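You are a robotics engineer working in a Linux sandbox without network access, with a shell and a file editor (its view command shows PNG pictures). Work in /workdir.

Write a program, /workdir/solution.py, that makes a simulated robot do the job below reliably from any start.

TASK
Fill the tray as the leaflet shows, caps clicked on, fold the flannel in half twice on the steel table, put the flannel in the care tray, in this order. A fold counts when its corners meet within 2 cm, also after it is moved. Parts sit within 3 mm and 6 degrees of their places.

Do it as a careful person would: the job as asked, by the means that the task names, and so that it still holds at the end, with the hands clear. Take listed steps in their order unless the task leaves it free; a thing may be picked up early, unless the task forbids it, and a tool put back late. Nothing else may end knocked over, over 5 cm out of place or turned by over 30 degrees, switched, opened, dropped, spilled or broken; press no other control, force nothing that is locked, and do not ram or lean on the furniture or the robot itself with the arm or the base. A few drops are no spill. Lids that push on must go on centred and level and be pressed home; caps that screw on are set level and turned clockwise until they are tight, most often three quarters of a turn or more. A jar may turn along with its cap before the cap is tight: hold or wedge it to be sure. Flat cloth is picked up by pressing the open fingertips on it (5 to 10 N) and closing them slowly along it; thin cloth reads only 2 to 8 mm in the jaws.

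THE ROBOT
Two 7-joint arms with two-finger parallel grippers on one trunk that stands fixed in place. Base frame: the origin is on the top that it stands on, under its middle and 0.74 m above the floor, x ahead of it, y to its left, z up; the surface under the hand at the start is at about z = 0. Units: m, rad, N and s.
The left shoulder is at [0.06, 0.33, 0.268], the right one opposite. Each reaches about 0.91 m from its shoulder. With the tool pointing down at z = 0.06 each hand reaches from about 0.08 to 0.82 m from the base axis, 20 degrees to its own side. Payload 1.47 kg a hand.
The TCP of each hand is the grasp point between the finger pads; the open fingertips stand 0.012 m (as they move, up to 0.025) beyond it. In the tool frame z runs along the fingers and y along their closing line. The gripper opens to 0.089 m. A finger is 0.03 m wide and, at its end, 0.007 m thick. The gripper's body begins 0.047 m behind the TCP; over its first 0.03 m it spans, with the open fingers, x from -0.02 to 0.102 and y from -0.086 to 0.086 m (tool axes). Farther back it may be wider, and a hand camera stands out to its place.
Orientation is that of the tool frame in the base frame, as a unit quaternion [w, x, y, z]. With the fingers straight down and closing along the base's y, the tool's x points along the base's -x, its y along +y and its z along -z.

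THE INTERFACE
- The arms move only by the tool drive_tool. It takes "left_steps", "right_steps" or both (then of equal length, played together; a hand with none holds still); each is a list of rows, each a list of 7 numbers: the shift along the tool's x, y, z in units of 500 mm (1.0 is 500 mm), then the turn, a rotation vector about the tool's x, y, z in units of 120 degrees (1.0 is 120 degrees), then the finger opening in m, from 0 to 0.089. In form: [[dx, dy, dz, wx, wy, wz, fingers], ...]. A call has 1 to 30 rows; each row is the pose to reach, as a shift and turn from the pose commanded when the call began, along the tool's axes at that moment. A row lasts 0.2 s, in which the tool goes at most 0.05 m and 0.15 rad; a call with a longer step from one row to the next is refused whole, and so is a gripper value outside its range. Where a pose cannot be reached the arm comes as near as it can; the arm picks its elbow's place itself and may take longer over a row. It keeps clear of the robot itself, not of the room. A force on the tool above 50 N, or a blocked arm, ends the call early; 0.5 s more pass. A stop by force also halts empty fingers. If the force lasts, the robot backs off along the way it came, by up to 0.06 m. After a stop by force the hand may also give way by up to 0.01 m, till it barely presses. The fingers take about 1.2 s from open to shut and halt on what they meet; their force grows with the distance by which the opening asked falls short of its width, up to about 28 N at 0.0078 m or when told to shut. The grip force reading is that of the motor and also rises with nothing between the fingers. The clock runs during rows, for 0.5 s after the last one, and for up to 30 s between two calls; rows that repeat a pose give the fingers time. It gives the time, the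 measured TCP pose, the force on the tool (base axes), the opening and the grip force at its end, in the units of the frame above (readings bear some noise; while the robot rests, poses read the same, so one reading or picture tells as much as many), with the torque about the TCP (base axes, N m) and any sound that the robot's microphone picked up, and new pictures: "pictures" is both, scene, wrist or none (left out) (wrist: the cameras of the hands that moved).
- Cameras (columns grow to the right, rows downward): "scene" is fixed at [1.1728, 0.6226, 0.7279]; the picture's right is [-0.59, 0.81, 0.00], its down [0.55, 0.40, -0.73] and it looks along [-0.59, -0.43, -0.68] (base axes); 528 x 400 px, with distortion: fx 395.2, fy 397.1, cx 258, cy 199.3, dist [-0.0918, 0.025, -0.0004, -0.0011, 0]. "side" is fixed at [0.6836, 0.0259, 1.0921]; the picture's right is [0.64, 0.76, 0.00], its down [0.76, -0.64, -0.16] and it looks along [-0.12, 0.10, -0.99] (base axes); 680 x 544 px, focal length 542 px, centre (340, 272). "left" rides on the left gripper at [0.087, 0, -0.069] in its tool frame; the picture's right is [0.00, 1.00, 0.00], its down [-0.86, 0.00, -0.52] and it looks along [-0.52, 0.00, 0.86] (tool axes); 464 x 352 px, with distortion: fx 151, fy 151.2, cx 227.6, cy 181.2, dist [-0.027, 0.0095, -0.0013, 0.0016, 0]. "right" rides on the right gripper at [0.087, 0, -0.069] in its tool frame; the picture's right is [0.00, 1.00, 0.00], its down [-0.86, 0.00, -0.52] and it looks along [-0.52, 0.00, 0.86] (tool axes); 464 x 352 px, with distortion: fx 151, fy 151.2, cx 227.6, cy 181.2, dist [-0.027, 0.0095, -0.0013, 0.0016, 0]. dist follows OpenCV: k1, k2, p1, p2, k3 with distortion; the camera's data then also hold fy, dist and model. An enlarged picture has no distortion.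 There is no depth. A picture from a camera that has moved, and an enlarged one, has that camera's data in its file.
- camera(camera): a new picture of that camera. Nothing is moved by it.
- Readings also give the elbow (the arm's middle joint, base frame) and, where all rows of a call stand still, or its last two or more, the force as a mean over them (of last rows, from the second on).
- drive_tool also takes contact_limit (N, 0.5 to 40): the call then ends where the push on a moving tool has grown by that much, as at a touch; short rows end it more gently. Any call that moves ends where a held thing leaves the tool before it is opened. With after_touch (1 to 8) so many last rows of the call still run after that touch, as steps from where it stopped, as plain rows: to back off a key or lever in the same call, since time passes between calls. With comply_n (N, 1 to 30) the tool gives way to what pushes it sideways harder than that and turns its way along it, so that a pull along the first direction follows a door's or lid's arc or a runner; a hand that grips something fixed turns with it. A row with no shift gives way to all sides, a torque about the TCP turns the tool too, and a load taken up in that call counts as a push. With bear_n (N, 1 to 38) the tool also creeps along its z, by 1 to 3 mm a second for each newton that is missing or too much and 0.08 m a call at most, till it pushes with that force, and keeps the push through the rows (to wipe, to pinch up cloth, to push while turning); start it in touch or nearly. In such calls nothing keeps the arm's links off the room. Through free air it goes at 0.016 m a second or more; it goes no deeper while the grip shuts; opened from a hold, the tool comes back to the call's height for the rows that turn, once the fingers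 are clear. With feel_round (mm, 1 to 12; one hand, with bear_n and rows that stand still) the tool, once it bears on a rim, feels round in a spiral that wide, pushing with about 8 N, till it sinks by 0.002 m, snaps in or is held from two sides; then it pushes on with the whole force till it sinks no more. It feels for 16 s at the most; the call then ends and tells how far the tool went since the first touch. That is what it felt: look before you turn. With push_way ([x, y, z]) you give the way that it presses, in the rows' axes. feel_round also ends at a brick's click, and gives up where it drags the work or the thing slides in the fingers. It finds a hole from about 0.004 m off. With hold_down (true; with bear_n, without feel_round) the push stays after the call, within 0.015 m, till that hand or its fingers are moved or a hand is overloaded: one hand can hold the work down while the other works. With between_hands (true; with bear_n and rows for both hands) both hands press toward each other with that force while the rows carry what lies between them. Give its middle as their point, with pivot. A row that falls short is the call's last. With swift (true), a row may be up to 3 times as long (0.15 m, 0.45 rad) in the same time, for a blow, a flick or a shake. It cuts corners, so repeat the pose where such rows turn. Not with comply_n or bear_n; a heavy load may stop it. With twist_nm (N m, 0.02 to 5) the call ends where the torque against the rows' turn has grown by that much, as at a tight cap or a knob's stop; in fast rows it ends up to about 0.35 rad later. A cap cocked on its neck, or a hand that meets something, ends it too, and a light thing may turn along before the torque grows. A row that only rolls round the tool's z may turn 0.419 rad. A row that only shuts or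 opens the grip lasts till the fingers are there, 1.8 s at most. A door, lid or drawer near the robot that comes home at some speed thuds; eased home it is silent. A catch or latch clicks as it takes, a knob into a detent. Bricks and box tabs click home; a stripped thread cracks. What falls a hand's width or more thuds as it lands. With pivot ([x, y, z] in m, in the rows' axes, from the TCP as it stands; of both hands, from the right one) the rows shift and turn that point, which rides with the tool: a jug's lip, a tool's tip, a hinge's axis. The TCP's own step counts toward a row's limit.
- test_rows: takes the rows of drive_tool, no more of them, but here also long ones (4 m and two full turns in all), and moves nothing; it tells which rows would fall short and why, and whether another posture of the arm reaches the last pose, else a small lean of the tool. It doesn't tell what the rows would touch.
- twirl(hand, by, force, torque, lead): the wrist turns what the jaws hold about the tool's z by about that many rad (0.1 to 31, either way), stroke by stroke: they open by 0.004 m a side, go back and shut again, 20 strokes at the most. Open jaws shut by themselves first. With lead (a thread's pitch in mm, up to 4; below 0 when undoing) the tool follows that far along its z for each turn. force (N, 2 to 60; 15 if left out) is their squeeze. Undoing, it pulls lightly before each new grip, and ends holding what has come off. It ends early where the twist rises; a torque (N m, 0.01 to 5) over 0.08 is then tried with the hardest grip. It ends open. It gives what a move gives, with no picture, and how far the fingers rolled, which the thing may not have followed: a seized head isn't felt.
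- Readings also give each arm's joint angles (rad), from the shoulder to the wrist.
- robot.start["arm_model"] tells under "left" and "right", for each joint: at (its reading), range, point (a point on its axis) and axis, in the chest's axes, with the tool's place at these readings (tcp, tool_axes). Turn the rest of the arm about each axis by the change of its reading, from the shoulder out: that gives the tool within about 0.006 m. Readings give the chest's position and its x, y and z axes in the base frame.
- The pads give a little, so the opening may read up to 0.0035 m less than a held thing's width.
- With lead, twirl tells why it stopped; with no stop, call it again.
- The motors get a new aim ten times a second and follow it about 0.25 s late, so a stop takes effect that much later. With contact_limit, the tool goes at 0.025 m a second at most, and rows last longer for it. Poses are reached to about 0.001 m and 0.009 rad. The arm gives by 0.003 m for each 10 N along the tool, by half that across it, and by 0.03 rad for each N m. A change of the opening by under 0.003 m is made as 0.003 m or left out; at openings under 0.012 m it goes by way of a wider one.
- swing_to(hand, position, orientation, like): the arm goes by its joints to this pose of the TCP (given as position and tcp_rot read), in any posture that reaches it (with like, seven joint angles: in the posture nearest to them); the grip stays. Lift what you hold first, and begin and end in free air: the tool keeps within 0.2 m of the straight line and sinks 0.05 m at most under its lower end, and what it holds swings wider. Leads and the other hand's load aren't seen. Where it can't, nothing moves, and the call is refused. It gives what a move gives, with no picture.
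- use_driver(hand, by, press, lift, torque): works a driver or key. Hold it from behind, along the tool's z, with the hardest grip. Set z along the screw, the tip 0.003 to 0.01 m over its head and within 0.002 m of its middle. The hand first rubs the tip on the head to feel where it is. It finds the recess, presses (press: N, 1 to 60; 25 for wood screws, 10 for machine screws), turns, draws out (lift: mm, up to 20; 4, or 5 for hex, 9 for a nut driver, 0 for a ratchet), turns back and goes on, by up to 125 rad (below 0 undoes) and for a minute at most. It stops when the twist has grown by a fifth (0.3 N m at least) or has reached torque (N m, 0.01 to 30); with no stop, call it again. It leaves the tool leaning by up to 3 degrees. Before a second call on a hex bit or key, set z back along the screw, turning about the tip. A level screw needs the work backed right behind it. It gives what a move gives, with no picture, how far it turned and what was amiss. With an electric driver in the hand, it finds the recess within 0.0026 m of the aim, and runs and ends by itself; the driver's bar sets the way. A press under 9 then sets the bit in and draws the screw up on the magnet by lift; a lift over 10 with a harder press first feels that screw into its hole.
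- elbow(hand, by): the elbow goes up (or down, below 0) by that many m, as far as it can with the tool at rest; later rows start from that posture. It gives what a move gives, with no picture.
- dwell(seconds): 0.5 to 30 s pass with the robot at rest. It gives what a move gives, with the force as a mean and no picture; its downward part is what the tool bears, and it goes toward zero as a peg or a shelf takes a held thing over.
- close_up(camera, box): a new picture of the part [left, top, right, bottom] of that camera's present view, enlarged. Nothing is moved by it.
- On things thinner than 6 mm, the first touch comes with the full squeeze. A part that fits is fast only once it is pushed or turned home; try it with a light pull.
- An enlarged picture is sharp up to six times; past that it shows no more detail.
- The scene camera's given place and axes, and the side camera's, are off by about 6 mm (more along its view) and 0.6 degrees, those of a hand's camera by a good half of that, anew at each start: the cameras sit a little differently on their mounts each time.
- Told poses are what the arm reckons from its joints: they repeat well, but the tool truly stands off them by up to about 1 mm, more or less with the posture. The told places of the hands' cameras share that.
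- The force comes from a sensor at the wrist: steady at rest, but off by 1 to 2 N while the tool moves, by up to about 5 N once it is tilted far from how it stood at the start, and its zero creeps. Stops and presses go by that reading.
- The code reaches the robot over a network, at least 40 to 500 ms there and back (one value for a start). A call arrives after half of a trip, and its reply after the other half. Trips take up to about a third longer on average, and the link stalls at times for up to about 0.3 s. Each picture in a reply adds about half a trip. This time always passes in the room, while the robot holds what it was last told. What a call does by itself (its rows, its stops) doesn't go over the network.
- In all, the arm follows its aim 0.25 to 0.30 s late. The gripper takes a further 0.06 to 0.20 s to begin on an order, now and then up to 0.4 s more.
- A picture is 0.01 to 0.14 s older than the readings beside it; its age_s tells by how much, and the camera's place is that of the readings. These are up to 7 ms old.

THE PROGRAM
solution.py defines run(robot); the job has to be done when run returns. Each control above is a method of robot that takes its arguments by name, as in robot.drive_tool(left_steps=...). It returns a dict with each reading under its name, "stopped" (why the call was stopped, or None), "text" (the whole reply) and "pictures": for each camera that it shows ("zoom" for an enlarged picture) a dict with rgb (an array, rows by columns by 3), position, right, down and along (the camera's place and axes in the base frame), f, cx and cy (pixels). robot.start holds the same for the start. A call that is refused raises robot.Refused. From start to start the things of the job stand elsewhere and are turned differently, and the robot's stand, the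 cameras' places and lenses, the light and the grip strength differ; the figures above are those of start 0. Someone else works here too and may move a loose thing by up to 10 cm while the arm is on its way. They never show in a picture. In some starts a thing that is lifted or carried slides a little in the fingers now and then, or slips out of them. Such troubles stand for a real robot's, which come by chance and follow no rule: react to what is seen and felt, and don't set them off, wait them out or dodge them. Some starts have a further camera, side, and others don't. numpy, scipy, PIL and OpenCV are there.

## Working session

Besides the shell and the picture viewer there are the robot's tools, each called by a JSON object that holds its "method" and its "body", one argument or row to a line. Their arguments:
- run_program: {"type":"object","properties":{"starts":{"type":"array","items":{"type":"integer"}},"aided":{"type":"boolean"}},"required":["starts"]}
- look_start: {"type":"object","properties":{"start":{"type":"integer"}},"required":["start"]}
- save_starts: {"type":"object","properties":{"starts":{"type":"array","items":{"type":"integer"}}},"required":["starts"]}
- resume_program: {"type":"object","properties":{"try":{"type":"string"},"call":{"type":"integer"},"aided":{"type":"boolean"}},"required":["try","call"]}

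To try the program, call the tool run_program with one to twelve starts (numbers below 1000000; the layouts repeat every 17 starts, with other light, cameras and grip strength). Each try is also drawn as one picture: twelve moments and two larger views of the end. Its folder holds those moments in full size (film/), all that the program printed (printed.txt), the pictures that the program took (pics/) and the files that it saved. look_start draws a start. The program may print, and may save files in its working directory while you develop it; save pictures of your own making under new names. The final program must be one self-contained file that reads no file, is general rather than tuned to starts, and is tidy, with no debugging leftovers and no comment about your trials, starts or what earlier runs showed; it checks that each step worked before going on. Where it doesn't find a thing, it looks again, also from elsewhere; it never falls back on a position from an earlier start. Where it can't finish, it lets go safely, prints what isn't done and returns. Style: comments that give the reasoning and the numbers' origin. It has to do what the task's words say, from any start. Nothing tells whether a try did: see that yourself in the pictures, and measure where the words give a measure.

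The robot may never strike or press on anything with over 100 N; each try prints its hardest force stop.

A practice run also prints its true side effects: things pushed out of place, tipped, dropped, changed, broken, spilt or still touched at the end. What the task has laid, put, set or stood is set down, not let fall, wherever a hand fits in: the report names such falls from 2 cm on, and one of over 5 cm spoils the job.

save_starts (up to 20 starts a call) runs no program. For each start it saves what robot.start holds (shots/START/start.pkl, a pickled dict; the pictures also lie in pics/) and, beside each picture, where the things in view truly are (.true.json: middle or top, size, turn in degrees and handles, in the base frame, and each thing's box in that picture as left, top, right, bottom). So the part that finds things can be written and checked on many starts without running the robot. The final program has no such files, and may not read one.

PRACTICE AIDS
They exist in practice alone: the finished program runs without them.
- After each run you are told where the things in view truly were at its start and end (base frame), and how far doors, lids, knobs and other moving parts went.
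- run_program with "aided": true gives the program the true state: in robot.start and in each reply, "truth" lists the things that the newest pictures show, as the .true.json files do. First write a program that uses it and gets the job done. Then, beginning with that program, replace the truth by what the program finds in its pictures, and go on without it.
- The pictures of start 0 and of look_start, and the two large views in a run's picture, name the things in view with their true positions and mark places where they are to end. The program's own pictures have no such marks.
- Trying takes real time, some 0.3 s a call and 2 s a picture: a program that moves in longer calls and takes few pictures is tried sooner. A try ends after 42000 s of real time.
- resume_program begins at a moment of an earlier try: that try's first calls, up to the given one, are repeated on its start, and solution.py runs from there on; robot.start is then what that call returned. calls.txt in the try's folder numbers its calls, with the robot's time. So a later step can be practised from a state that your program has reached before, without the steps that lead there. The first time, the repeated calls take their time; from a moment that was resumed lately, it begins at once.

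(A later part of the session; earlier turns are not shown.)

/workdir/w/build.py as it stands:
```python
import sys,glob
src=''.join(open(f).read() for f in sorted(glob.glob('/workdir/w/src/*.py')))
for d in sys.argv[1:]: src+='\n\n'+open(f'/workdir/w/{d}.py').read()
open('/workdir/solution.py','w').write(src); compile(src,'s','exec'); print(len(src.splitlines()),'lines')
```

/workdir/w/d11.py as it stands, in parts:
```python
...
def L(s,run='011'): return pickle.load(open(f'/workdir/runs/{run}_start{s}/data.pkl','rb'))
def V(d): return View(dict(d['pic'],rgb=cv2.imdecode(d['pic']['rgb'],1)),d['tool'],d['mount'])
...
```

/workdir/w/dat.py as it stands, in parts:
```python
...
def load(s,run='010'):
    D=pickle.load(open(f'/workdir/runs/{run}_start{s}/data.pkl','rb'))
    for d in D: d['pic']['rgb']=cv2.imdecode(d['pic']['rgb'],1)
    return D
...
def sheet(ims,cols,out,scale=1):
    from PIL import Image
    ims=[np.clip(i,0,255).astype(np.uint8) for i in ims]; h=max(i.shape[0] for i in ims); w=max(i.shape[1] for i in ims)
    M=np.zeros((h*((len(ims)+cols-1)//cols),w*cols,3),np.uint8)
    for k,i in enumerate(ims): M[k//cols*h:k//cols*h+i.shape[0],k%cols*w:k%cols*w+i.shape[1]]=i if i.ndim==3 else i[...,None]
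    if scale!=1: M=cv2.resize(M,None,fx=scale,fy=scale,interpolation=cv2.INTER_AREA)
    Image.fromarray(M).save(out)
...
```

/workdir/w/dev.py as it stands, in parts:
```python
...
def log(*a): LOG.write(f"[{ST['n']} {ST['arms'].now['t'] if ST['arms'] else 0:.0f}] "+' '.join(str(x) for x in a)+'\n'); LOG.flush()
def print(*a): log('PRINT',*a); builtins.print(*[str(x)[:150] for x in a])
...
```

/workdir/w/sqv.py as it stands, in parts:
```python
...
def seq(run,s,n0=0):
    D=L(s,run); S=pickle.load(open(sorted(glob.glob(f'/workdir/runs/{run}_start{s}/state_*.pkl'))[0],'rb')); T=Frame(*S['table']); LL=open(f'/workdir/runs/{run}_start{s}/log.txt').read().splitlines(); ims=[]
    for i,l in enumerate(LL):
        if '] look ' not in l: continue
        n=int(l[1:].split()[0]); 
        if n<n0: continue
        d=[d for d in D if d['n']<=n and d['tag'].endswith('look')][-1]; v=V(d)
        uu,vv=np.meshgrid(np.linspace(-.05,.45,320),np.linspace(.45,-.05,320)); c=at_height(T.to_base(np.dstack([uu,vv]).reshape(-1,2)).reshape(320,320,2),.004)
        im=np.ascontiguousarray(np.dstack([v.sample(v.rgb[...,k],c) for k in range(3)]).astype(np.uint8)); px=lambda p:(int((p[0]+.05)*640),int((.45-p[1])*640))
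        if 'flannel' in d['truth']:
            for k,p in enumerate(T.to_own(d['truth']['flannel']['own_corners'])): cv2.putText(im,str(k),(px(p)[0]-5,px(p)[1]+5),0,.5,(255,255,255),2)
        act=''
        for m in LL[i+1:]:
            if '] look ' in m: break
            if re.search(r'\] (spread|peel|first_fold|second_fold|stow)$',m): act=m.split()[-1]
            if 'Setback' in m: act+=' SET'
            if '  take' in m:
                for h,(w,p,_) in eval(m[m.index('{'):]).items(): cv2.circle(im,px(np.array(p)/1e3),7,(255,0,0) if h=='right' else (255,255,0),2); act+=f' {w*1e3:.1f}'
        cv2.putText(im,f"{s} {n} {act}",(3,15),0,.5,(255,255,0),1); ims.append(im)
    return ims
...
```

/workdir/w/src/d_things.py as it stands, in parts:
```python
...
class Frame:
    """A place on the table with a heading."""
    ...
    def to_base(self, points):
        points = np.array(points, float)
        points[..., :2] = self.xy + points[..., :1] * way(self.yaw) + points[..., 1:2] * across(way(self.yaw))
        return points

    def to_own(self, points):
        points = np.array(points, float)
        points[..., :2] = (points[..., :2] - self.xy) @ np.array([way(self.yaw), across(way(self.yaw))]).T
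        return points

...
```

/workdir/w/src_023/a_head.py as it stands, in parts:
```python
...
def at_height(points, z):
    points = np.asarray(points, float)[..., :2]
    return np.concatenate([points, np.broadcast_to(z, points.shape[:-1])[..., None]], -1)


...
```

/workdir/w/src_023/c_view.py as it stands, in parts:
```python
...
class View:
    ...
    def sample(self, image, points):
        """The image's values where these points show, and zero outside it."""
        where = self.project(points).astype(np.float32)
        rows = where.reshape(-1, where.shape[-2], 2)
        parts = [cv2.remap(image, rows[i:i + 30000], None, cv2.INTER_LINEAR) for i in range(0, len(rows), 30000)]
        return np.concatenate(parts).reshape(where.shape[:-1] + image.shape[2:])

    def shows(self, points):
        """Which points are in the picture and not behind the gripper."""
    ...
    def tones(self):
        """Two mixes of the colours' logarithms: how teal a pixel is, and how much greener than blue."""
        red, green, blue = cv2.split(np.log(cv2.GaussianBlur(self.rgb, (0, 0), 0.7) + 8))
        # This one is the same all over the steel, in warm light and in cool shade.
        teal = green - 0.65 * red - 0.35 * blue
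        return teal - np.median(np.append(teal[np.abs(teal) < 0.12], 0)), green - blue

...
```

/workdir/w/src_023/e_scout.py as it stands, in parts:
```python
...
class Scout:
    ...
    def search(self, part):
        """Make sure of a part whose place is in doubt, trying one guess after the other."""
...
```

```bash
cd /workdir; ls runs/024_start726/; grep -A14 "] second_fold" runs/024_start726/log.txt | cut -c1-170; grep -A14 "] second_fold" runs/024_start733/log.txt | cut -c1-170;  grep -A14 "] second_fold" runs/024_start729/log.txt | cut -c1-170; cat w/stv.py w/dat.py | cut -c1-220
```

```text
calls.txt
data.pkl
film
film.png
log.txt
pics
printed.txt
solution.py
state_101.pkl
state_28.pkl
state_43.pkl
state_61.pkl
state_64.pkl
state_77.pkl
state_80.pkl
state_98.pkl
v_00_drawn.png
v_01_laid.png
v_02_over.png
v_03_laid.png
[80 169] second_fold
[82 172]  corner [384, 54] -> [384, 53]
[87 183]  take ['second_fold'] {'left': (0.0088, [286, 121, 46], 0.1)}
[89 184]  corner [84, 33] -> [64, 34]
[91 187]  corner [58, 33] -> [61, 31]
[93 188]  corner [61, 31] -> [111, 36]
[93 188]  lay {'left': (0.0088, [109, 104, 54])}
[94 188]  shot over [[67, 27, 13], [115, 45, 73], [139, 54, 32], [62, 32, 3]] 0.25 0.073
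[98 193]  shot laid [[67, 27, 10], [52, 34, 12], [112, 47, 49], [62, 32, 3]] 0.26 0.052
[98 193]  RES ['second_fold'] STACK [[-6, 4, 7], [9, -2, 9], [-50, -16, 46]] max 61 base [62, 32, 3]
[101 197] look 2 True sides [146, 153, 149, 148] at [[51, 30], [197, 41], [186, 194], [37, 177]] blunt [5, 2, 3, 9] area 0.25 mis 67 STACK [[-6, 4, 7], [9, -2, 9], [-50, 
[101 197] PRINT CRASH a:1/0; _stow=Folder.stow; _ps=Folder.plan_stow
                                                     ~^~
ZeroDivisionError: division by zero

[80 195] second_fold
[82 198]  corner [312, 39] -> [313, 39]
[87 210]  take ['second_fold'] {'left': (0.0095, [256, 111, 83], -0.9)}
[89 212]  corner [30, 40] -> [32, 38]
[91 215]  corner [26, 38] -> [26, 36]
[93 216]  corner [26, 36] -> [26, 35]
[93 216]  lay {'left': (0.0095, [79, 105, 54])}
[94 216]  shot over [[28, 35, 14], [50, 48, 61], [101, 49, 31], [27, 35, 3]] 0.25 0.072
[98 222]  shot laid [[28, 35, 9], [25, 37, 14], [77, 47, 45], [27, 35, 3]] 0.25 0.045
[98 222]  RES ['second_fold'] STACK [[-1, 0, 6], [2, -2, 11], [-50, -12, 42]] max 53 base [27, 35, 3]
[101 227] look 2 True sides [145, 151, 150, 148] at [[23, 35], [168, 36], [165, 187], [15, 182]] blunt [4, 2, 3, 8] area 0.24 mis 60 STACK [[-1, 0, 6], [2, -2, 11], [-50,
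[101 227] PRINT CRASH a:1/0; _stow=Folder.stow; _ps=Folder.plan_stow
                                                     ~^~
ZeroDivisionError: division by zero

[81 181] second_fold
[83 184]  corner [333, 52] -> [332, 52]
[88 195]  take ['second_fold'] {'left': (0.0072, [239, 121, 45], 0.0)}
[90 196]  corner [30, 34] -> [15, 41]
[92 199]  corner [9, 40] -> [56, 38]
[94 201]  corner [56, 38] -> [16, 43]
[94 201]  lay {'left': (0.0072, [106, 110, 54])}
[95 201]  shot over [[20, 41, 17], [107, 54, 77], [122, 47, 28], [15, 43, 3]] 0.27 0.077
[99 206]  shot laid [[19, 40, 10], [13, 47, 14], [35, 33, 25], [15, 43, 3]] 0.27 0.037
[99 206]  RES ['second_fold'] STACK [[-4, 3, 7], [1, -4, 11], [-21, 11, 22]] max 26 base [15, 43, 3]
[102 210] look 2 True sides [157, 153, 146, 157] at [[12, 29], [169, 40], [158, 192], [12, 186]] blunt [17, 3, 3, 2] area 0.26 mis 18 STACK [[-4, 3, 7], [1, -4, 11], [-21
[102 210] MOVE A
[104 213]  corner [12, 29] -> [15, 40]
[109 225]  take [] {'left': (0.0157, [89, 105, 62], 0.1)}
[111 228]  shot hang [[204, 73, 238], [199, 84, 248], [244, 67, 237], [190, 90, 226]] 0.11 0.253
import sys,re,cv2,numpy as np; from dat import sheet
run=sys.argv[1]; ims=[]
for s in sys.argv[2].split(','):
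    L=open(f'/workdir/runs/{run}_start{s}/log.txt').read().splitlines(); k=-1; on=False; got=[]
    for l in L:
        if l.endswith('] stow'): on=True
        if '  shot ' in l:
            k+=1
            if on and len(got)<2: got.append(f"/workdir/runs/{run}_start{s}/v_{k:02d}_{l.split()[3]}.png")
    for f in got: im=cv2.imread(f)[...,::-1].copy(); cv2.putText(im,s,(5,22),0,.8,(255,255,0),2); ims.append(im)
sheet(ims,4,'/tmp/a.png',float(sys.argv[3]))
import pickle,cv2,numpy as np,sys,glob
sys.path.insert(0,'/workdir/w')
def lib(*extra):
    src=''.join(open(f).read() for f in sorted(glob.glob('/workdir/w/src/*.py')) if not extra or f.split('/')[-1][0] in extra[0]); g={'__name__':'__main__'}; exec(compile(src,'lib','exec'),g); return g
def load(s,run='010'):
    D=pickle.load(open(f'/workdir/runs/{run}_start{s}/data.pkl','rb'))
    for d in D: d['pic']['rgb']=cv2.imdecode(d['pic']['rgb'],1)
    return D
def mount(s,run='010'):
    l=[l for l in open(f'/workdir/runs/{run}_start{s}/log.txt') if l.startswith('mount')][0]; return np.array(l.split('[')[1].split(']')[0].split(),float)
def sheet(ims,cols,out,scale=1):
    from PIL import Image
    ims=[np.clip(i,0,255).astype(np.uint8) for i in ims]; h=max(i.shape[0] for i in ims); w=max(i.shape[1] for i in ims)
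    M=np.zeros((h*((len(ims)+cols-1)//cols),w*cols,3),np.uint8)
    for k,i in enumerate(ims): M[k//cols*h:k//cols*h+i.shape[0],k%cols*w:k%cols*w+i.shape[1]]=i if i.ndim==3 else i[...,None]
    if scale!=1: M=cv2.resize(M,None,fx=scale,fy=scale,interpolation=cv2.INTER_AREA)
    Image.fromarray(M).save(out)
STARTS=[102,103,104,105,106,107,109,111,113,114,115,117]
COL={'antiseptic spray bottle':'orange','mouth drops bottle':'blue','wound gel jar':'white','wound powder shaker':'yellow','swab tube':'red'}
NAME={(c,'bottle'):n for n,c in COL.items()}; NAME.update({(c,'cap'):c+' cap' for c in COL.values()}); KEY={n:k for k,n in NAME.items()}
np.set_printoptions(precision=2,suppress=True,linewidth=200)
```

```bash
cd /workdir/w; python3 - <<'E'
import cv2,numpy as np
from dat import sheet
ims=[]
for s in (726,733,729,699):
    for f in ('v_01_laid','v_02_over','v_03_laid'):
        im=cv2.imread(f'/workdir/runs/024_start{s}/{f}.png')[...,::-1].copy(); cv2.putText(im,f'{s} {f}',(5,22),0,.8,(255,255,0),2); ims.append(im)
sheet(ims,3,'/tmp/a.png',.75)
E
```

```text
(no output)
```

View /tmp/a.png

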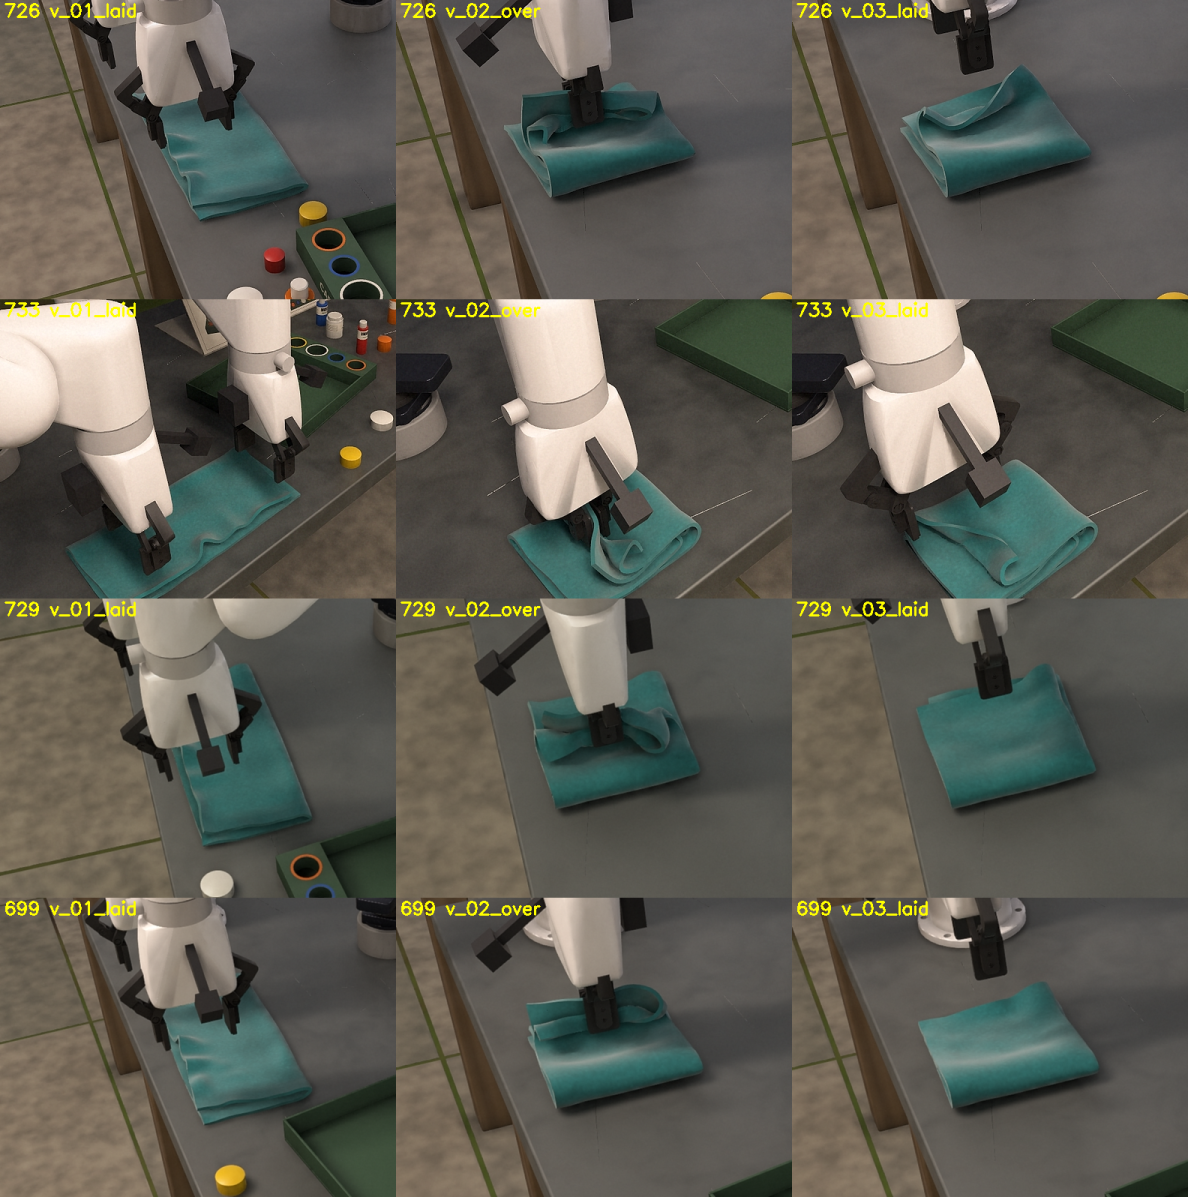

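```bash
cd /workdir/w; grep -n -i "wipe" x*.py e*.py cl*.py src_018/*.py | cut -c1-260 | head; cat d11.py st.py | cut -c1-240; cat src/c_view.py | sed -n 1,120p
```

```text
x0.py:28:def release(f,ends,h,tag,folds,wide=WIDE,wipe=.035):
x0.py:33:    if wipe: a.move({k:[level(xy+ah*((wide-.016)/2+wipe),tipz(h,wide),KEEP,wide)] for k,(xy,ah) in ends.items()},.01)
x0.py:34:    a.move({k:[[KEEP,KEEP,.1,*[KEEP]*4]] for k in ends},.025); rel(f,tag+'_wiped',folds,at,.2 if folds==1 else .15)
x1.py:37:        a.move({'left':[level(o,KEEP,KEEP,x) for x in np.r_[0,0,0,np.arange(.012,WIDE,.006),WIDE]]},bear_n=4); a.to('left',z=.1,step=.025); rel(f,tag+'_wiped',2,c.mean(0),.13)
x1.py:38:    else: release(f,{'left':(o,-inw)},.027,tag,2,wide=.07,wipe=.02)
x2.py:37:    release(f,{k:(goals[k],p.inward) for k,p in ps.items()},wh,tag,folds,wide=.075,wipe=.03)
x2.py:66:    release(f,{'left':(o,-inw)},.031,tag,2,wide=.06,wipe=.02)
from dat import *
g=lib(); globals().update({k:v for k,v in g.items() if k!='__name__'})
def L(s,run='011'): return pickle.load(open(f'/workdir/runs/{run}_start{s}/data.pkl','rb'))
def V(d): return View(dict(d['pic'],rgb=cv2.imdecode(d['pic']['rgb'],1)),d['tool'],d['mount'])
def ttray(d): t=d['truth']['care tray']; return Tray(np.array(t['centre'][:2]),rad(t['yaw']))
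def draw(im,v,pts,c=(255,0,255)):
    for u in v.project(pts): cv2.circle(im,tuple(np.clip(u,-99,999).astype(int)),0,c,-1)
    return im
from d11 import *
class Rob:
    class Refused(Exception): pass
def state(run,s,n):
    S=pickle.load(open(f'/workdir/runs/{run}_start{s}/state_{n}.pkl','rb')); r=Rob(); r.start=S['start']; arms=Arms(r); arms.now=S['now']; sc=Scene()
    sc.table=Frame(*S['table']); sc.tray=Tray(*S['tray']); sc.leaflet=Leaflet(*S['leaflet']); pi=Pilot(arms,sc); sc.placed=[p for p in PARTS if str(p) in S['placed']]
    return Folder(arms,None,sc,pi,None)
class Sh:
    def __init__(s,c): s.c=c; s.middle=c.mean(0)
    def corners(s,y): return s.c

# ---------------------------------------------------------------- pictures


class View:
    """A hand camera's picture with its geometry.

    tool is the TCP, the tool's axes and the opening when it was taken; mount is the
    shift and the turn (tool axes) by which the camera truly sits off its told place.
    """

    def __init__(self, picture, tool, mount):
        self.picture, self.tool = picture, tool
        self.rgb = np.asarray(picture["rgb"], np.float32)
        self.size = np.array(self.rgb.shape[1::-1])
        self.focal = np.array([picture["f"], picture.get("fy", picture["f"])])
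        self.centre = np.array([picture["cx"], picture["cy"]])
        self.gradients = {}
        self.set_mount(mount)

    def set_mount(self, mount):
        axes = self.tool[1]
        turn = Rotation.from_rotvec(axes @ mount[3:]).as_matrix()
        self.eye = self.picture["position"] + axes @ mount[:3]
        self.frame = turn @ np.array([self.picture[name] for name in ("right", "down", "along")]).T

    def project(self, points):
        seen = (points - self.eye) @ self.frame
        flat = seen[..., :2] / np.maximum(seen[..., 2:], 1e-3)
        if self.picture.get("dist") is not None:
            k1, k2, p1, p2, _ = self.picture["dist"]
            square = np.sum(flat ** 2, -1, keepdims=True)
            flat = flat * (1 + k1 * square + k2 * square ** 2 + 2 * (flat @ [p2, p1])[..., None]) + square * [p2, p1]
        return flat * self.focal + self.centre

    def pixel(self, point):
        """The size of one pixel at this point."""
        return max((point - self.eye) @ self.frame[:, 2], 0.03) / self.focal[0]

    def sample(self, image, points):
        """The image's values where these points show, and zero outside it."""
        where = self.project(points).astype(np.float32)
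        rows = where.reshape(-1, where.shape[-2], 2)
        parts = [cv2.remap(image, rows[i:i + 30000], None, cv2.INTER_LINEAR) for i in range(0, len(rows), 30000)]
        return np.concatenate(parts).reshape(where.shape[:-1] + image.shape[2:])

    def shows(self, points):
        """Which points are in the picture and not behind the gripper."""
        where = self.project(points)
        position, axes, opening = self.tool
        eye, rays = (self.eye - position) @ axes, (points - self.eye) @ axes
        # The gripper's body cuts off the view 65 degrees from the fingers' way.
        free = np.all((where > 2) & (where < self.size - 3), -1) & (rays[..., 2] > -0.47 * rays[..., 0])
        for side in (-0.016, 0.0, 0.016):
            share = (side - eye[0]) / np.minimum(rays[..., 0], -1e-6)
            out = np.abs(eye[1] + share * rays[..., 1]) - opening / 2
            back = tip_length(opening) + 0.002 - eye[2] - share * rays[..., 2]
            free &= (share > 1) | (back < 0) | (out < -0.0015) | (out > 0.012 + 0.7 * back)
        return free

    @cached_property
    def hsv(self):
        return cv2.split(cv2.cvtColor(cv2.GaussianBlur(self.rgb, (0, 0), 0.7) / 255, cv2.COLOR_RGB2HSV))

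    @cached_property
    def colours(self):
        """For each colour, how well each pixel fits it, from 0 to 1."""
        hue, saturation, value = self.hsv
        lit = np.clip((value - 0.05) / 0.05, 0, 1)
        maps = {}
        for name, (middle, half, least) in HUES.items():
            off = np.abs((hue - middle + 180) % 360 - 180)
            maps[name] = np.clip((half - off) / 4 + 0.5, 0, 1) * np.clip((saturation / least - 1) * 3 + 0.5, 0, 1) * lit
        # Warm light tints white, and the steel is a darker white.
        maps["white"] = np.clip((0.4 - saturation) / 0.1, 0, 1) * value
        return maps

    @cached_property
    def tones(self):
        """Two mixes of the colours' logarithms: how teal a pixel is, and how much greener than blue."""
        red, green, blue = cv2.split(np.log(cv2.GaussianBlur(self.rgb, (0, 0), 0.7) + 8))
        # This one is the same all over the steel, in warm light and in cool shade.
        teal = green - 0.65 * red - 0.35 * blue
        return teal - np.median(np.append(teal[np.abs(teal) < 0.12], 0)), green - blue

    def cloth(self, tray_tone):
        """How well each pixel fits the flannel, from 0 to 1."""
        # The flannel is 0.45 teal and its sheen 0.12.  The tray is 0.22 teal, but 0.21 greener than the flannel.
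        teal, greener = self.tones[0], self.tones[1] - tray_tone
        return np.clip(teal / 0.2, 0, 1) * (greener < np.interp(teal, [0.27, 0.4], [-0.11, 0])) * (greener > -0.5)

    def edges(self, blur):
        """The colour gradient's outer product (xx, xy, yy); roots even out light and shade."""
        if blur not in self.gradients:
            soft = cv2.GaussianBlur(np.sqrt(self.rgb / 255), (0, 0), blur)
            dx, dy = (cv2.Sobel(soft, cv2.CV_32F, *order, scale=blur / 3.2) for order in ((1, 0), (0, 1)))
            self.gradients[blur] = np.dstack([(a * b).sum(2) for a, b in ((dx, dx), (dx, dy), (dy, dy))])
        return self.gradients[blur]

    def match(self, outline, moves=0.0, leeway=0.0):
        """How well each point of an outline (points, tangents), so moved, lies on an edge: 0 to 1."""
        points, tangents = outline
        x, y = unit(self.project(points + 1e-3 * tangents) - self.project(points)).astype(np.float32).T
        # The outlines themselves are true to about 0.5 mm.
        edges = self.edges(max(1, round(0.7 * max(leeway, 0.0005) / self.pixel(points.mean(0)))))
        xx, xy, yy = np.moveaxis(self.sample(edges, points + moves), -1, 0)
        along = np.maximum(x * x * xx + 2 * x * y * xy + y * y * yy, 0)
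        over = np.sqrt(np.maximum(xx + yy - along, 0))
        # An edge of 0.15 counts half, so one bright edge cannot outweigh many faint ones.
        return np.maximum(over - np.sqrt(along), 0) / (over + 0.15)


def circle(centre, radius, axis=UP):
    """Points 2 mm apart on a circle, and its tangents there."""
    first = unit(np.cross(axis, [0.6, 0.8, 0] if abs(axis[2]) > 0.5 else UP))
    angles = np.linspace(0, 2 * np.pi, int(np.pi * radius / 0.001) + 1)[1:]
    spokes = way(angles) @ np.array([first, np.cross(axis, first)])
    return centre + radius * spokes, np.cross(axis, spokes)
```

```bash
cd /workdir/w; python3 build.py >/dev/null; cat > cv.py <<'E'
from d11 import *
def patch(run,s,d,S,half=.07):
    tab=Frame(*S['table']); v=V(d); t=d['truth']['flannel']; k=np.array(t['own_corners']); c2=k[np.argmin(k[:,2]+.2*np.abs(tab.to_own(k)[:,0]))]
    st=np.arange(-half,half,.0005); own=tab.to_own(c2)[:2]+[.03,.02]+np.stack(np.meshgrid(st,-st),-1); P3=at_height(tab.to_base(own),.008)
    im=v.sample(v.rgb,P3).copy(); return v,im,P3,tab,k,own
if __name__=='__main__':
    ims=[]
    for s in sys.argv[2].split(','):
        run=sys.argv[1]; D=[d for d in L(s,run) if 'second_fold/corner' in d['tag']]; S=pickle.load(open(sorted(glob.glob(f'/workdir/runs/{run}_start{s}/state_*.pkl'))[0],'rb'))
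        tone=-0.0
        for d in D[1:4]:
            v,im,P3,tab,k,own=patch(run,s,d,S); im=np.clip(im*1.3,0,255).astype(np.uint8)
            teal=v.sample(np.clip(v.tones[0]/.2,0,1),P3)>.5; e=cv2.Canny(teal.astype(np.uint8)*255,50,100)>0; im[e]=(255,255,0); im[~v.shows(P3)]//=2
            cv2.putText(im,f"{s} {d['n']}",(3,14),0,.5,(255,0,255),1); ims.append(im)
    sheet(ims,6,'/tmp/a.png',.8)
E
python3 cv.py 024 726,729,760,733,699,763
```

```text
(no output)
```

View /tmp/a.png

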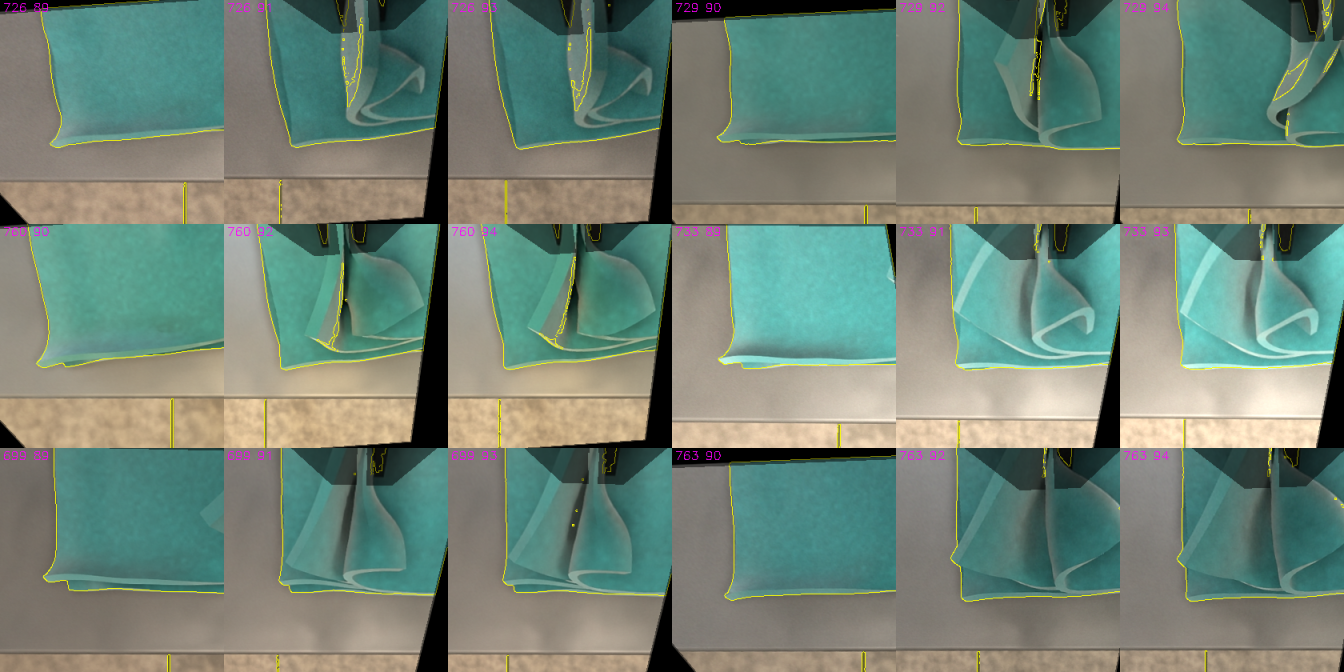

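```bash
cd /workdir; sed -n 20,36p w/x0.py | cut -c1-250; for f in runs/014_start*/log.txt runs/013_start*/log.txt; do grep -h -B2 "_wiped" $f | grep -v "shot" | cut -c1-150 | head -6; done 2>/dev/null | head -60
```

```text
            c=f.scene.table.to_own(C())[:,:2]; c-=c.mean(0); ST['order']=np.argmax(c@SQUARE.T,0); return
    raise Trouble('not spread')
def K(): return C()[ST['order']]
def rel(f,tag,folds,at,r=.15):
    shot(f,tag,[*at[:2],0],r); k=f.scene.table.to_own(K())
    d=np.array([k[0]-k[3],k[1]-k[2]] if folds==1 else [k[1]-k[2],k[0]-k[2],k[3]-k[2]])*([-1,-1,1] if ST.get('back') else 1)
    log('RES',tag,mm(d),'base',mm(k[2]),mm(k[3]) if folds==1 else '','max',mm(cdist(k[:,:2],k[:,:2]).max()) if folds==2 else '',TRUTH['flannel']['lies_open'],TRUTH['flannel']['top_z'])
def tipz(h,w): return h+tip_length(w)
def release(f,ends,h,tag,folds,wide=WIDE,wipe=.035):
    "ends: hand -> (xy, ahead)"
    a=f.arms; a.fingers(list(ends),.016)
    a.move({k:[level(xy+ah*(w-.016)/2,tipz(h,w),KEEP,w) for w in np.r_[np.linspace(.016,wide,8)[1:],wide]] for k,(xy,ah) in ends.items()})
    at=np.mean([xy for xy,_ in ends.values()],0); rel(f,tag+'_open',folds,at,.2 if folds==1 else .15)
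    if wipe: a.move({k:[level(xy+ah*((wide-.016)/2+wipe),tipz(h,wide),KEEP,wide)] for k,(xy,ah) in ends.items()},.01)
    a.move({k:[[KEEP,KEEP,.1,*[KEEP]*4]] for k in ends},.025); rel(f,tag+'_wiped',folds,at,.2 if folds==1 else .15)
[44 90] RES f1_open [[7, -8, 23], [-1, 1, 6]] base [313, 306, 3] [17, 323, 5] max  0.52 0.028
[45 91]    SHORT [] ["right hand out of reach, approached as far as the arm can: row 3 (row 3: the arm would meet the robot's body; short by 0.007 m a
[47 93] RES f1_wiped [[7, -8, 23], [-1, 1, 6]] base [313, 306, 3] [17, 323, 5] max  0.52 0.028
--
[63 123] RES f2_open [[-1, 1, 6], [-68, -1, 58], [-83, 1, 47]] base [320, 306, 3]  max 83 0.25 0.061
[64 125]    MOVED care tray [0.464, 0.232, 0.017] [0.472, 0.242, 0.017]
[45 92] RES f1_open [[-1, -16, 17], [-4, 1, 11]] base [387, 314, 3] [93, 328, 6] max  0.53 0.023
[48 94] RES f1_wiped [[-1, -14, 15], [-4, 1, 11]] base [387, 314, 3] [93, 328, 6] max  0.53 0.021
--
[62 121] RES f2_open [[-4, 2, 9], [-1, -10, 15], [-32, 6, 26]] base [394, 313, 3]  max 34 0.28 0.041
[65 124] RES f2_wiped [[-4, 2, 9], [-1, -10, 15], [-32, 6, 26]] base [394, 313, 3]  max 34 0.28 0.041
[43 95] RES f1_open [[7, -16, 25], [3, -7, 12]] base [326, 318, 3] [30, 323, 3] max  0.51 0.028
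[44 98]    SHORT [] ["right hand out of reach, approached as far as the arm can: row 4 (row 4: the arm would meet the robot's body; short by 0.008 m a
[46 99] RES f1_wiped [[7, -16, 25], [3, -7, 12]] base [326, 318, 3] [30, 323, 3] max  0.51 0.028
--
[60 130] RES f2_open [[3, -6, 9], [-59, -11, 57], [-71, -6, 51]] base [327, 319, 3]  max 74 0.25 0.061
[61 132]    MOVED care tray [0.458, 0.25, 0.017] [0.464, 0.256, 0.017]
[45 88] RES f1_open [[5, -19, 17], [1, -11, 9]] base [305, 311, 3] [8, 317, 6] max  0.53 0.023
[46 90]    SHORT [] ["right hand out of reach, approached as far as the arm can: row 2 (row 2: the arm would meet the robot's body; short by 0.005 m a
[48 91] RES f1_wiped [[5, -19, 17], [1, -11, 9]] base [305, 311, 3] [8, 317, 6] max  0.53 0.023
--
[62 121] RES f2_open [[1, -11, 6], [-5, -12, 13], [-26, 8, 16]] base [313, 311, 3]  max 33 0.28 0.041
[63 123]    MOVED care tray [0.464, 0.232, 0.017] [0.472, 0.242, 0.017]
[68 139] RES f1_open [[3, -7, 14], [0, -14, 19]] base [364, 321, 4] [69, 304, 4] max  0.52 0.023
[71 142] RES f1_wiped [[3, -7, 14], [1, -12, 18]] base [364, 321, 4] [69, 304, 4] max  0.52 0.022
--
[87 172] RES f2_open [[1, -8, 10], [5, -11, 16], [-55, -4, 38]] base [369, 321, 4]  max 60 0.27 0.056
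[90 174] RES f2_wiped [[1, -8, 11], [5, -11, 16], [-17, -3, 23]] base [369, 321, 4]  max 23 0.27 0.045
--
[43 92] RES f1_open [[6, -11, 20], [-1, 6, 9]] base [378, 320, 3] [81, 322, 6] max  0.51 0.026
[46 96] RES f1_wiped [[6, -11, 20], [-1, 6, 9]] base [378, 320, 3] [81, 322, 6] max  0.51 0.026
--
[60 124] RES f2_open [[-1, 7, 9], [-7, 4, 15], [-34, 13, 24]] base [392, 316, 3]  max 36 0.27 0.039
[63 127] RES f2_wiped [[-1, 7, 9], [-7, 4, 15], [-34, 13, 24]] base [392, 316, 3]  max 36 0.27 0.039
[46 106] RES f1_open [[8, -15, 24], [1, -6, 12]] base [320, 321, 3] [23, 323, 3] max  0.5 0.027
[47 108]    SHORT [] ["right hand out of reach, approached as far as the arm can: row 2 (row 2: the arm would meet the robot's body; short by 0.003 m 
[49 109] RES f1_wiped [[8, -15, 24], [1, -6, 12]] base [320, 321, 3] [23, 323, 3] max  0.5 0.027
--
[63 140] RES f2_open [[1, -5, 8], [1, -3, 13], [-89, -1, 32]] base [332, 318, 3]  max 91 0.27 0.055
[64 142]    MOVED care tray [0.458, 0.25, 0.017] [0.467, 0.259, 0.017]
[45 85] RES f1_open [[3, -21, 19], [-9, -11, 14]] base [308, 307, 3] [13, 326, 5] max  0.52 0.024
[46 86]    SHORT [] ["right hand out of reach, approached as far as the arm can: row 1 (row 1: the arm would meet the robot's body; short by 0.003 m a
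[48 88] RES f1_wiped [[3, -21, 19], [-9, -11, 14]] base [308, 307, 3] [13, 326, 5] max  0.52 0.024
--
[64 119] RES f2_open [[-8, -9, 8], [-10, -13, 15], [-40, -1, 47]] base [319, 306, 3]  max 40 0.28 0.05
[65 121]    MOVED care tray [0.464, 0.232, 0.017] [0.475, 0.245, 0.017]
[45 90] RES f1_open [[6, -23, 17], [1, -14, 11]] base [374, 328, 3] [79, 324, 6] max  0.53 0.023
[48 94] RES f1_wiped [[5, -22, 17], [1, -14, 11]] base [374, 328, 3] [79, 324, 6] max  0.53 0.023
--
[62 122] RES f2_open [[0, -13, 9], [-15, -15, 15], [-32, 6, 18]] base [392, 325, 3]  max 37 0.29 0.041
[65 125] RES f2_wiped [[0, -13, 9], [-15, -15, 15], [-32, 6, 18]] base [392, 325, 3]  max 37 0.29 0.041
[46 107] RES f1_open [[7, -16, 21], [-1, -9, 19]] base [315, 329, 3] [18, 324, 4] max  0.52 0.025
[47 109]    SHORT [] ["right hand out of reach, approached as far as the arm can: row 1 (row 1: the arm would meet the robot's body; short by 0.005 m 
[49 110] RES f1_wiped [[7, -16, 21], [-1, -9, 19]] base [315, 329, 3] [18, 324, 4] max  0.52 0.025
--
[63 141] RES f2_open [[-1, -5, 14], [-8, -9, 19], [-25, 2, 22]] base [331, 326, 3]  max 25 0.28 0.039
[64 143]    MOVED care tray [0.458, 0.25, 0.017] [0.468, 0.259, 0.017]
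```

```bash
cd /workdir/w; cat > ac.py <<'E'
import re,glob,sys,numpy as np
R=[]
for run in sys.argv[1:]:
  for f in sorted(glob.glob(f'/workdir/runs/{run}*/log.txt')):
    last=None
    for l in open(f).read().splitlines():
        if ' RES ' in l: last='tray' if "'stow'" in l else 'f2' if 'second' in l else 'move'
        m=re.search(r'look 2 \w+ sides (\[.*?\]) .*blunt (\[.*?\]) area \S+ mis (\d+) STACK (\[\[.*?\]\]) max (\d+)',l)
        if m and last: R.append((run,f.split('start')[1][:3],last,eval(m.group(1)),eval(m.group(2)),int(m.group(3)),eval(m.group(4)),int(m.group(5)))); last=None
if __name__=='__main__':
  for r in sorted(R,key=lambda r:r[-1]):
    if 15<r[-1]<32 and (r[2]!='move' or r[0]>='021'): print(r[0],r[1],r[2].ljust(4),'true',r[-1],'mis',r[5],'sides',r[3],'blunt',r[4][0],max(r[4][1:]),[x[:2] for x in r[6]])
  G=[r for r in R if r[-1]<=15]; print(len(G),'good: mis',np.percentile([r[5] for r in G],[50,90,100]),'blunt0',np.percentile([r[4][0] for r in G],[50,90,100]),'blunt',np.percentile([max(r[4][1:]) for r in G],[50,90,100]),'side',np.percentile([max(r[3]) for r in G],[50,90,100]),np.percentile([min(r[3]) for r in G],[0,10,50]))
E
python3 ac.py 021 022 023 024 | cut -c1-130
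```

```text
021 699 move true 16 mis 21 sides [154, 144, 146, 154] blunt 7 10 [[-4, 4], [8, -6], [-7, -8]]
021 699 move true 16 mis 19 sides [154, 145, 145, 155] blunt 10 11 [[0, 4], [13, -5], [-2, -5]]
021 699 move true 16 mis 20 sides [154, 148, 138, 153] blunt 6 4 [[1, 3], [10, -3], [-6, -3]]
021 709 move true 16 mis 21 sides [157, 150, 143, 152] blunt 6 5 [[-1, -1], [13, -5], [-2, -5]]
021 712 move true 16 mis 17 sides [149, 146, 148, 147] blunt 2 13 [[6, -6], [12, -11], [-1, -8]]
021 712 move true 16 mis 19 sides [158, 153, 143, 149] blunt 5 7 [[13, 6], [16, 1], [4, 2]]
021 729 f2   true 16 mis 19 sides [147, 149, 149, 148] blunt 4 3 [[-1, 2], [-8, 4], [-14, -7]]
021 743 move true 16 mis 12 sides [148, 150, 146, 146] blunt 2 4 [[6, 11], [15, 6], [11, 7]]
021 746 move true 16 mis 15 sides [146, 154, 149, 150] blunt 3 14 [[8, 6], [16, 2], [9, 4]]
021 746 move true 16 mis 12 sides [151, 151, 148, 148] blunt 3 10 [[11, 1], [16, -3], [7, 0]]
022 828 f2   true 16 mis 13 sides [146, 155, 147, 150] blunt 4 3 [[-4, 4], [10, -4], [3, -3]]
022 831 tray true 16 mis 15 sides [155, 157, 149, 161] blunt 6 6 [[-4, 2], [8, -7], [4, -3]]
023 859 tray true 16 mis 15 sides [140, 138, 153, 162] blunt 6 3 [[-4, 12], [9, 2], [9, 2]]
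024 709 move true 16 mis 19 sides [145, 153, 143, 150] blunt 4 4 [[2, -1], [-4, -1], [-13, 2]]
024 743 move true 16 mis 12 sides [140, 153, 145, 147] blunt 2 3 [[-4, 8], [-5, 11], [-10, 13]]
024 743 tray true 16 mis 14 sides [144, 153, 147, 151] blunt 3 3 [[-2, 6], [-4, 11], [-10, 13]]
021 709 move true 17 mis 12 sides [159, 150, 144, 148] blunt 11 3 [[-3, 6], [11, -5], [-1, -2]]
021 726 move true 17 mis 13 sides [143, 148, 148, 154] blunt 9 14 [[-1, 4], [10, -10], [5, -9]]
021 729 move true 17 mis 19 sides [143, 151, 150, 144] blunt 1 4 [[-1, 1], [-4, 1], [-16, -7]]
021 743 move true 17 mis 14 sides [143, 154, 147, 149] blunt 4 5 [[-9, 15], [-2, 13], [-3, 16]]
022 767 f2   true 17 mis 2 sides [151, 157, 149, 147] blunt 2 3 [[-1, 3], [13, -1], [14, -4]]
022 767 tray true 17 mis 12 sides [143, 156, 162, 147] blunt 0 5 [[3, 3], [14, -1], [17, -3]]
022 777 tray true 17 mis 17 sides [154, 159, 146, 153] blunt 6 5 [[4, 1], [16, -6], [4, 1]]
022 780 f2   true 17 mis 19 sides [155, 151, 145, 153] blunt 9 3 [[-6, 6], [6, -2], [-11, 2]]
022 784 tray true 17 mis 13 sides [150, 156, 156, 144] blunt 5 6 [[-2, 7], [12, -4], [7, 1]]
022 801 f2   true 17 mis 12 sides [151, 157, 151, 150] blunt 4 3 [[-1, 1], [13, -8], [11, -4]]
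022 828 f2   true 17 mis 14 sides [151, 158, 149, 152] blunt 4 5 [[-2, 1], [15, -4], [10, 6]]
022 828 tray true 17 mis 151 sides [76, 184, 217, 225] blunt 2 68 [[3, 0], [15, -1], [15, 9]]
023 860 f2   true 17 mis 20 sides [159, 146, 145, 154] blunt 8 2 [[-6, 4], [10, -3], [-7, -6]]
023 862 f2   true 17 mis 13 sides [142, 156, 149, 149] blunt 3 3 [[-8, 5], [4, -1], [6, -5]]
024 712 move true 17 mis 20 sides [149, 153, 149, 149] blunt 6 8 [[4, 2], [3, 1], [-13, 7]]
024 746 move true 17 mis 20 sides [152, 148, 147, 148] blunt 2 7 [[0, 7], [1, 7], [-16, 7]]
021 709 f2   true 18 mis 19 sides [156, 149, 147, 155] blunt 9 3 [[-3, 8], [13, -1], [-1, -2]]
021 726 move true 18 mis 14 sides [144, 150, 147, 156] blunt 13 11 [[-2, 6], [13, -4], [9, -6]]
021 726 move true 18 mis 12 sides [148, 148, 151, 158] blunt 7 21 [[5, 5], [13, -11], [8, -11]]
021 750 move true 18 mis 12 sides [155, 152, 143, 151] blunt 4 6 [[10, -1], [17, -6], [14, -6]]
022 794 tray true 18 mis 17 sides [155, 154, 147, 151] blunt 5 3 [[8, 2], [18, -2], [4, 1]]
022 814 tray true 18 mis 15 sides [155, 160, 151, 153] blunt 1 4 [[4, 6], [18, 3], [12, 4]]
023 854 tray true 18 mis 15 sides [148, 150, 147, 159] blunt 6 3 [[-10, 11], [1, -1], [3, -1]]
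023 864 f2   true 18 mis 13 sides [150, 156, 154, 145] blunt 2 4 [[-5, -1], [13, 1], [6, -1]]
021 716 move true 19 mis 15 sides [144, 150, 144, 151] blunt 6 7 [[1, 5], [17, 6], [16, -6]]
021 716 move true 19 mis 13 sides [153, 150, 145, 143] blunt 5 3 [[3, 3], [18, 1], [18, -6]]
021 733 move true 19 mis 13 sides [156, 153, 147, 141] blunt 5 6 [[7, 1], [19, -2], [11, 2]]
021 746 move true 19 mis 14 sides [152, 151, 144, 148] blunt 4 8 [[11, 3], [19, -2], [12, 1]]
021 760 move true 19 mis 12 sides [150, 153, 145, 144] blunt 5 3 [[0, 1], [11, -4], [14, -11]]
023 850 tray true 19 mis 17 sides [153, 146, 143, 155] blunt 5 6 [[-4, -9], [-8, -6], [-18, -6]]
023 851 f2   true 19 mis 13 sides [141, 167, 146, 148] blunt 2 4 [[-1, -15], [-4, -19], [-5, -2]]
021 699 move true 20 mis 21 sides [156, 146, 137, 146] blunt 3 9 [[-1, 3], [6, -4], [-13, -1]]
021 699 move true 20 mis 23 sides [155, 146, 142, 154] blunt 5 11 [[1, 5], [6, -4], [-13, -1]]
022 780 tray true 20 mis 23 sides [158, 154, 148, 157] blunt 9 9 [[-8, 8], [5, -2], [-13, 5]]
023 851 tray true 20 mis 12 sides [142, 169, 152, 153] blunt 1 9 [[-3, -15], [-4, -20], [-4, -3]]
023 860 tray true 20 mis 76 sides [156, 145, 155, 153] blunt 10 9 [[-9, 5], [4, -10], [-10, -14]]
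024 709 tray true 20 mis 21 sides [150, 155, 146, 152] blunt 8 2 [[4, -4], [-1, -4], [-14, 6]]
021 709 move true 21 mis 20 sides [158, 148, 144, 153] blunt 10 6 [[4, -1], [18, -11], [4, -5]]
021 726 f2   true 21 mis 14 sides [144, 147, 148, 157] blunt 9 3 [[-6, 6], [8, -4], [5, -12]]
021 733 move true 21 mis 14 sides [156, 150, 146, 143] blunt 2 4 [[13, -1], [21, 3], [18, 5]]
021 763 move true 21 mis 13 sides [147, 152, 147, 147] blunt 2 10 [[12, 12], [18, 10], [16, 8]]
024 746 move true 21 mis 19 sides [152, 146, 145, 149] blunt 3 7 [[-1, 10], [-1, 11], [-18, 10]]
024 763 move true 21 mis 19 sides [148, 151, 145, 151] blunt 5 4 [[-5, 13], [0, 13], [-14, 16]]
021 709 move true 23 mis 15 sides [157, 152, 144, 141] blunt 9 8 [[7, -4], [18, -14], [6, -4]]
021 712 move true 23 mis 19 sides [156, 149, 150, 156] blunt 6 17 [[13, 4], [21, -10], [8, -4]]
021 760 f2   true 23 mis 12 sides [148, 155, 150, 148] blunt 6 3 [[-1, 4], [14, -3], [17, -11]]
022 818 tray true 23 mis 14 sides [151, 150, 152, 146] blunt 1 7 [[-1, 4], [14, -2], [14, -13]]
023 862 tray true 23 mis 73 sides [150, 125, 143, 157] blunt 8 3 [[-5, 5], [4, -9], [7, -14]]
024 746 tray true 23 mis 23 sides [159, 150, 149, 151] blunt 4 7 [[-3, 13], [2, 10], [-18, 14]]
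024 763 tray true 23 mis 20 sides [153, 150, 146, 154] blunt 7 5 [[-3, 15], [2, 14], [-14, 18]]
021 743 move true 24 mis 14 sides [144, 155, 145, 151] blunt 2 6 [[-5, 21], [6, 23], [1, 21]]
022 818 f2   true 24 mis 13 sides [149, 149, 149, 150] blunt 6 3 [[-4, 3], [13, -4], [12, -15]]
023 864 tray true 24 mis 14 sides [154, 145, 158, 161] blunt 4 3 [[5, -1], [24, -2], [21, -5]]
021 716 f2   true 25 mis 14 sides [152, 150, 146, 149] blunt 6 4 [[-4, 7], [16, 3], [15, -9]]
021 716 move true 25 mis 13 sides [153, 151, 147, 146] blunt 5 3 [[9, -1], [25, -2], [23, -10]]
021 726 move true 25 mis 12 sides [152, 149, 149, 159] blunt 9 18 [[9, 8], [19, -15], [11, -13]]
024 712 move true 25 mis 23 sides [150, 152, 145, 150] blunt 8 10 [[-3, 1], [-6, 1], [-24, 7]]
021 709 move true 26 mis 2 sides [158, 152, 142, 142] blunt 6 7 [[13, 1], [25, -8], [12, -1]]
021 750 move true 26 mis 12 sides [156, 150, 141, 151] blunt 5 3 [[16, 3], [26, -1], [23, 0]]
024 729 f2   true 26 mis 18 sides [157, 153, 146, 157] blunt 17 3 [[-4, 3], [1, -4], [-21, 11]]
021 716 move true 27 mis 13 sides [156, 151, 146, 145] blunt 5 3 [[11, 1], [27, 0], [26, -8]]
024 729 move true 27 mis 17 sides [156, 154, 145, 153] blunt 17 4 [[-8, 6], [2, -1], [-21, 15]]
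024 763 move true 27 mis 17 sides [148, 152, 142, 148] blunt 4 3 [[-6, 18], [-4, 18], [-18, 21]]
021 726 move true 28 mis 2 sides [152, 148, 141, 150] blunt 9 11 [[13, 7], [20, -20], [15, -15]]
024 712 tray true 28 mis 26 sides [154, 153, 151, 151] blunt 6 6 [[-1, 2], [-6, 3], [-26, 10]]
024 729 move true 29 mis 19 sides [154, 155, 145, 154] blunt 16 4 [[-10, 3], [-4, -2], [-26, 13]]
021 750 move true 30 mis 12 sides [161, 150, 143, 150] blunt 4 4 [[25, -8], [28, -7], [30, -6]]
024 729 tray true 31 mis 25 sides [157, 156, 149, 157] blunt 15 4 [[-9, 3], [-5, -2], [-28, 13]]
74 good: mis [14. 17. 82.] blunt0 [3. 6. 9.] blunt [ 4.   7.7 14. ] side [153.5 157.  162. ] [131. 141. 144.]
```

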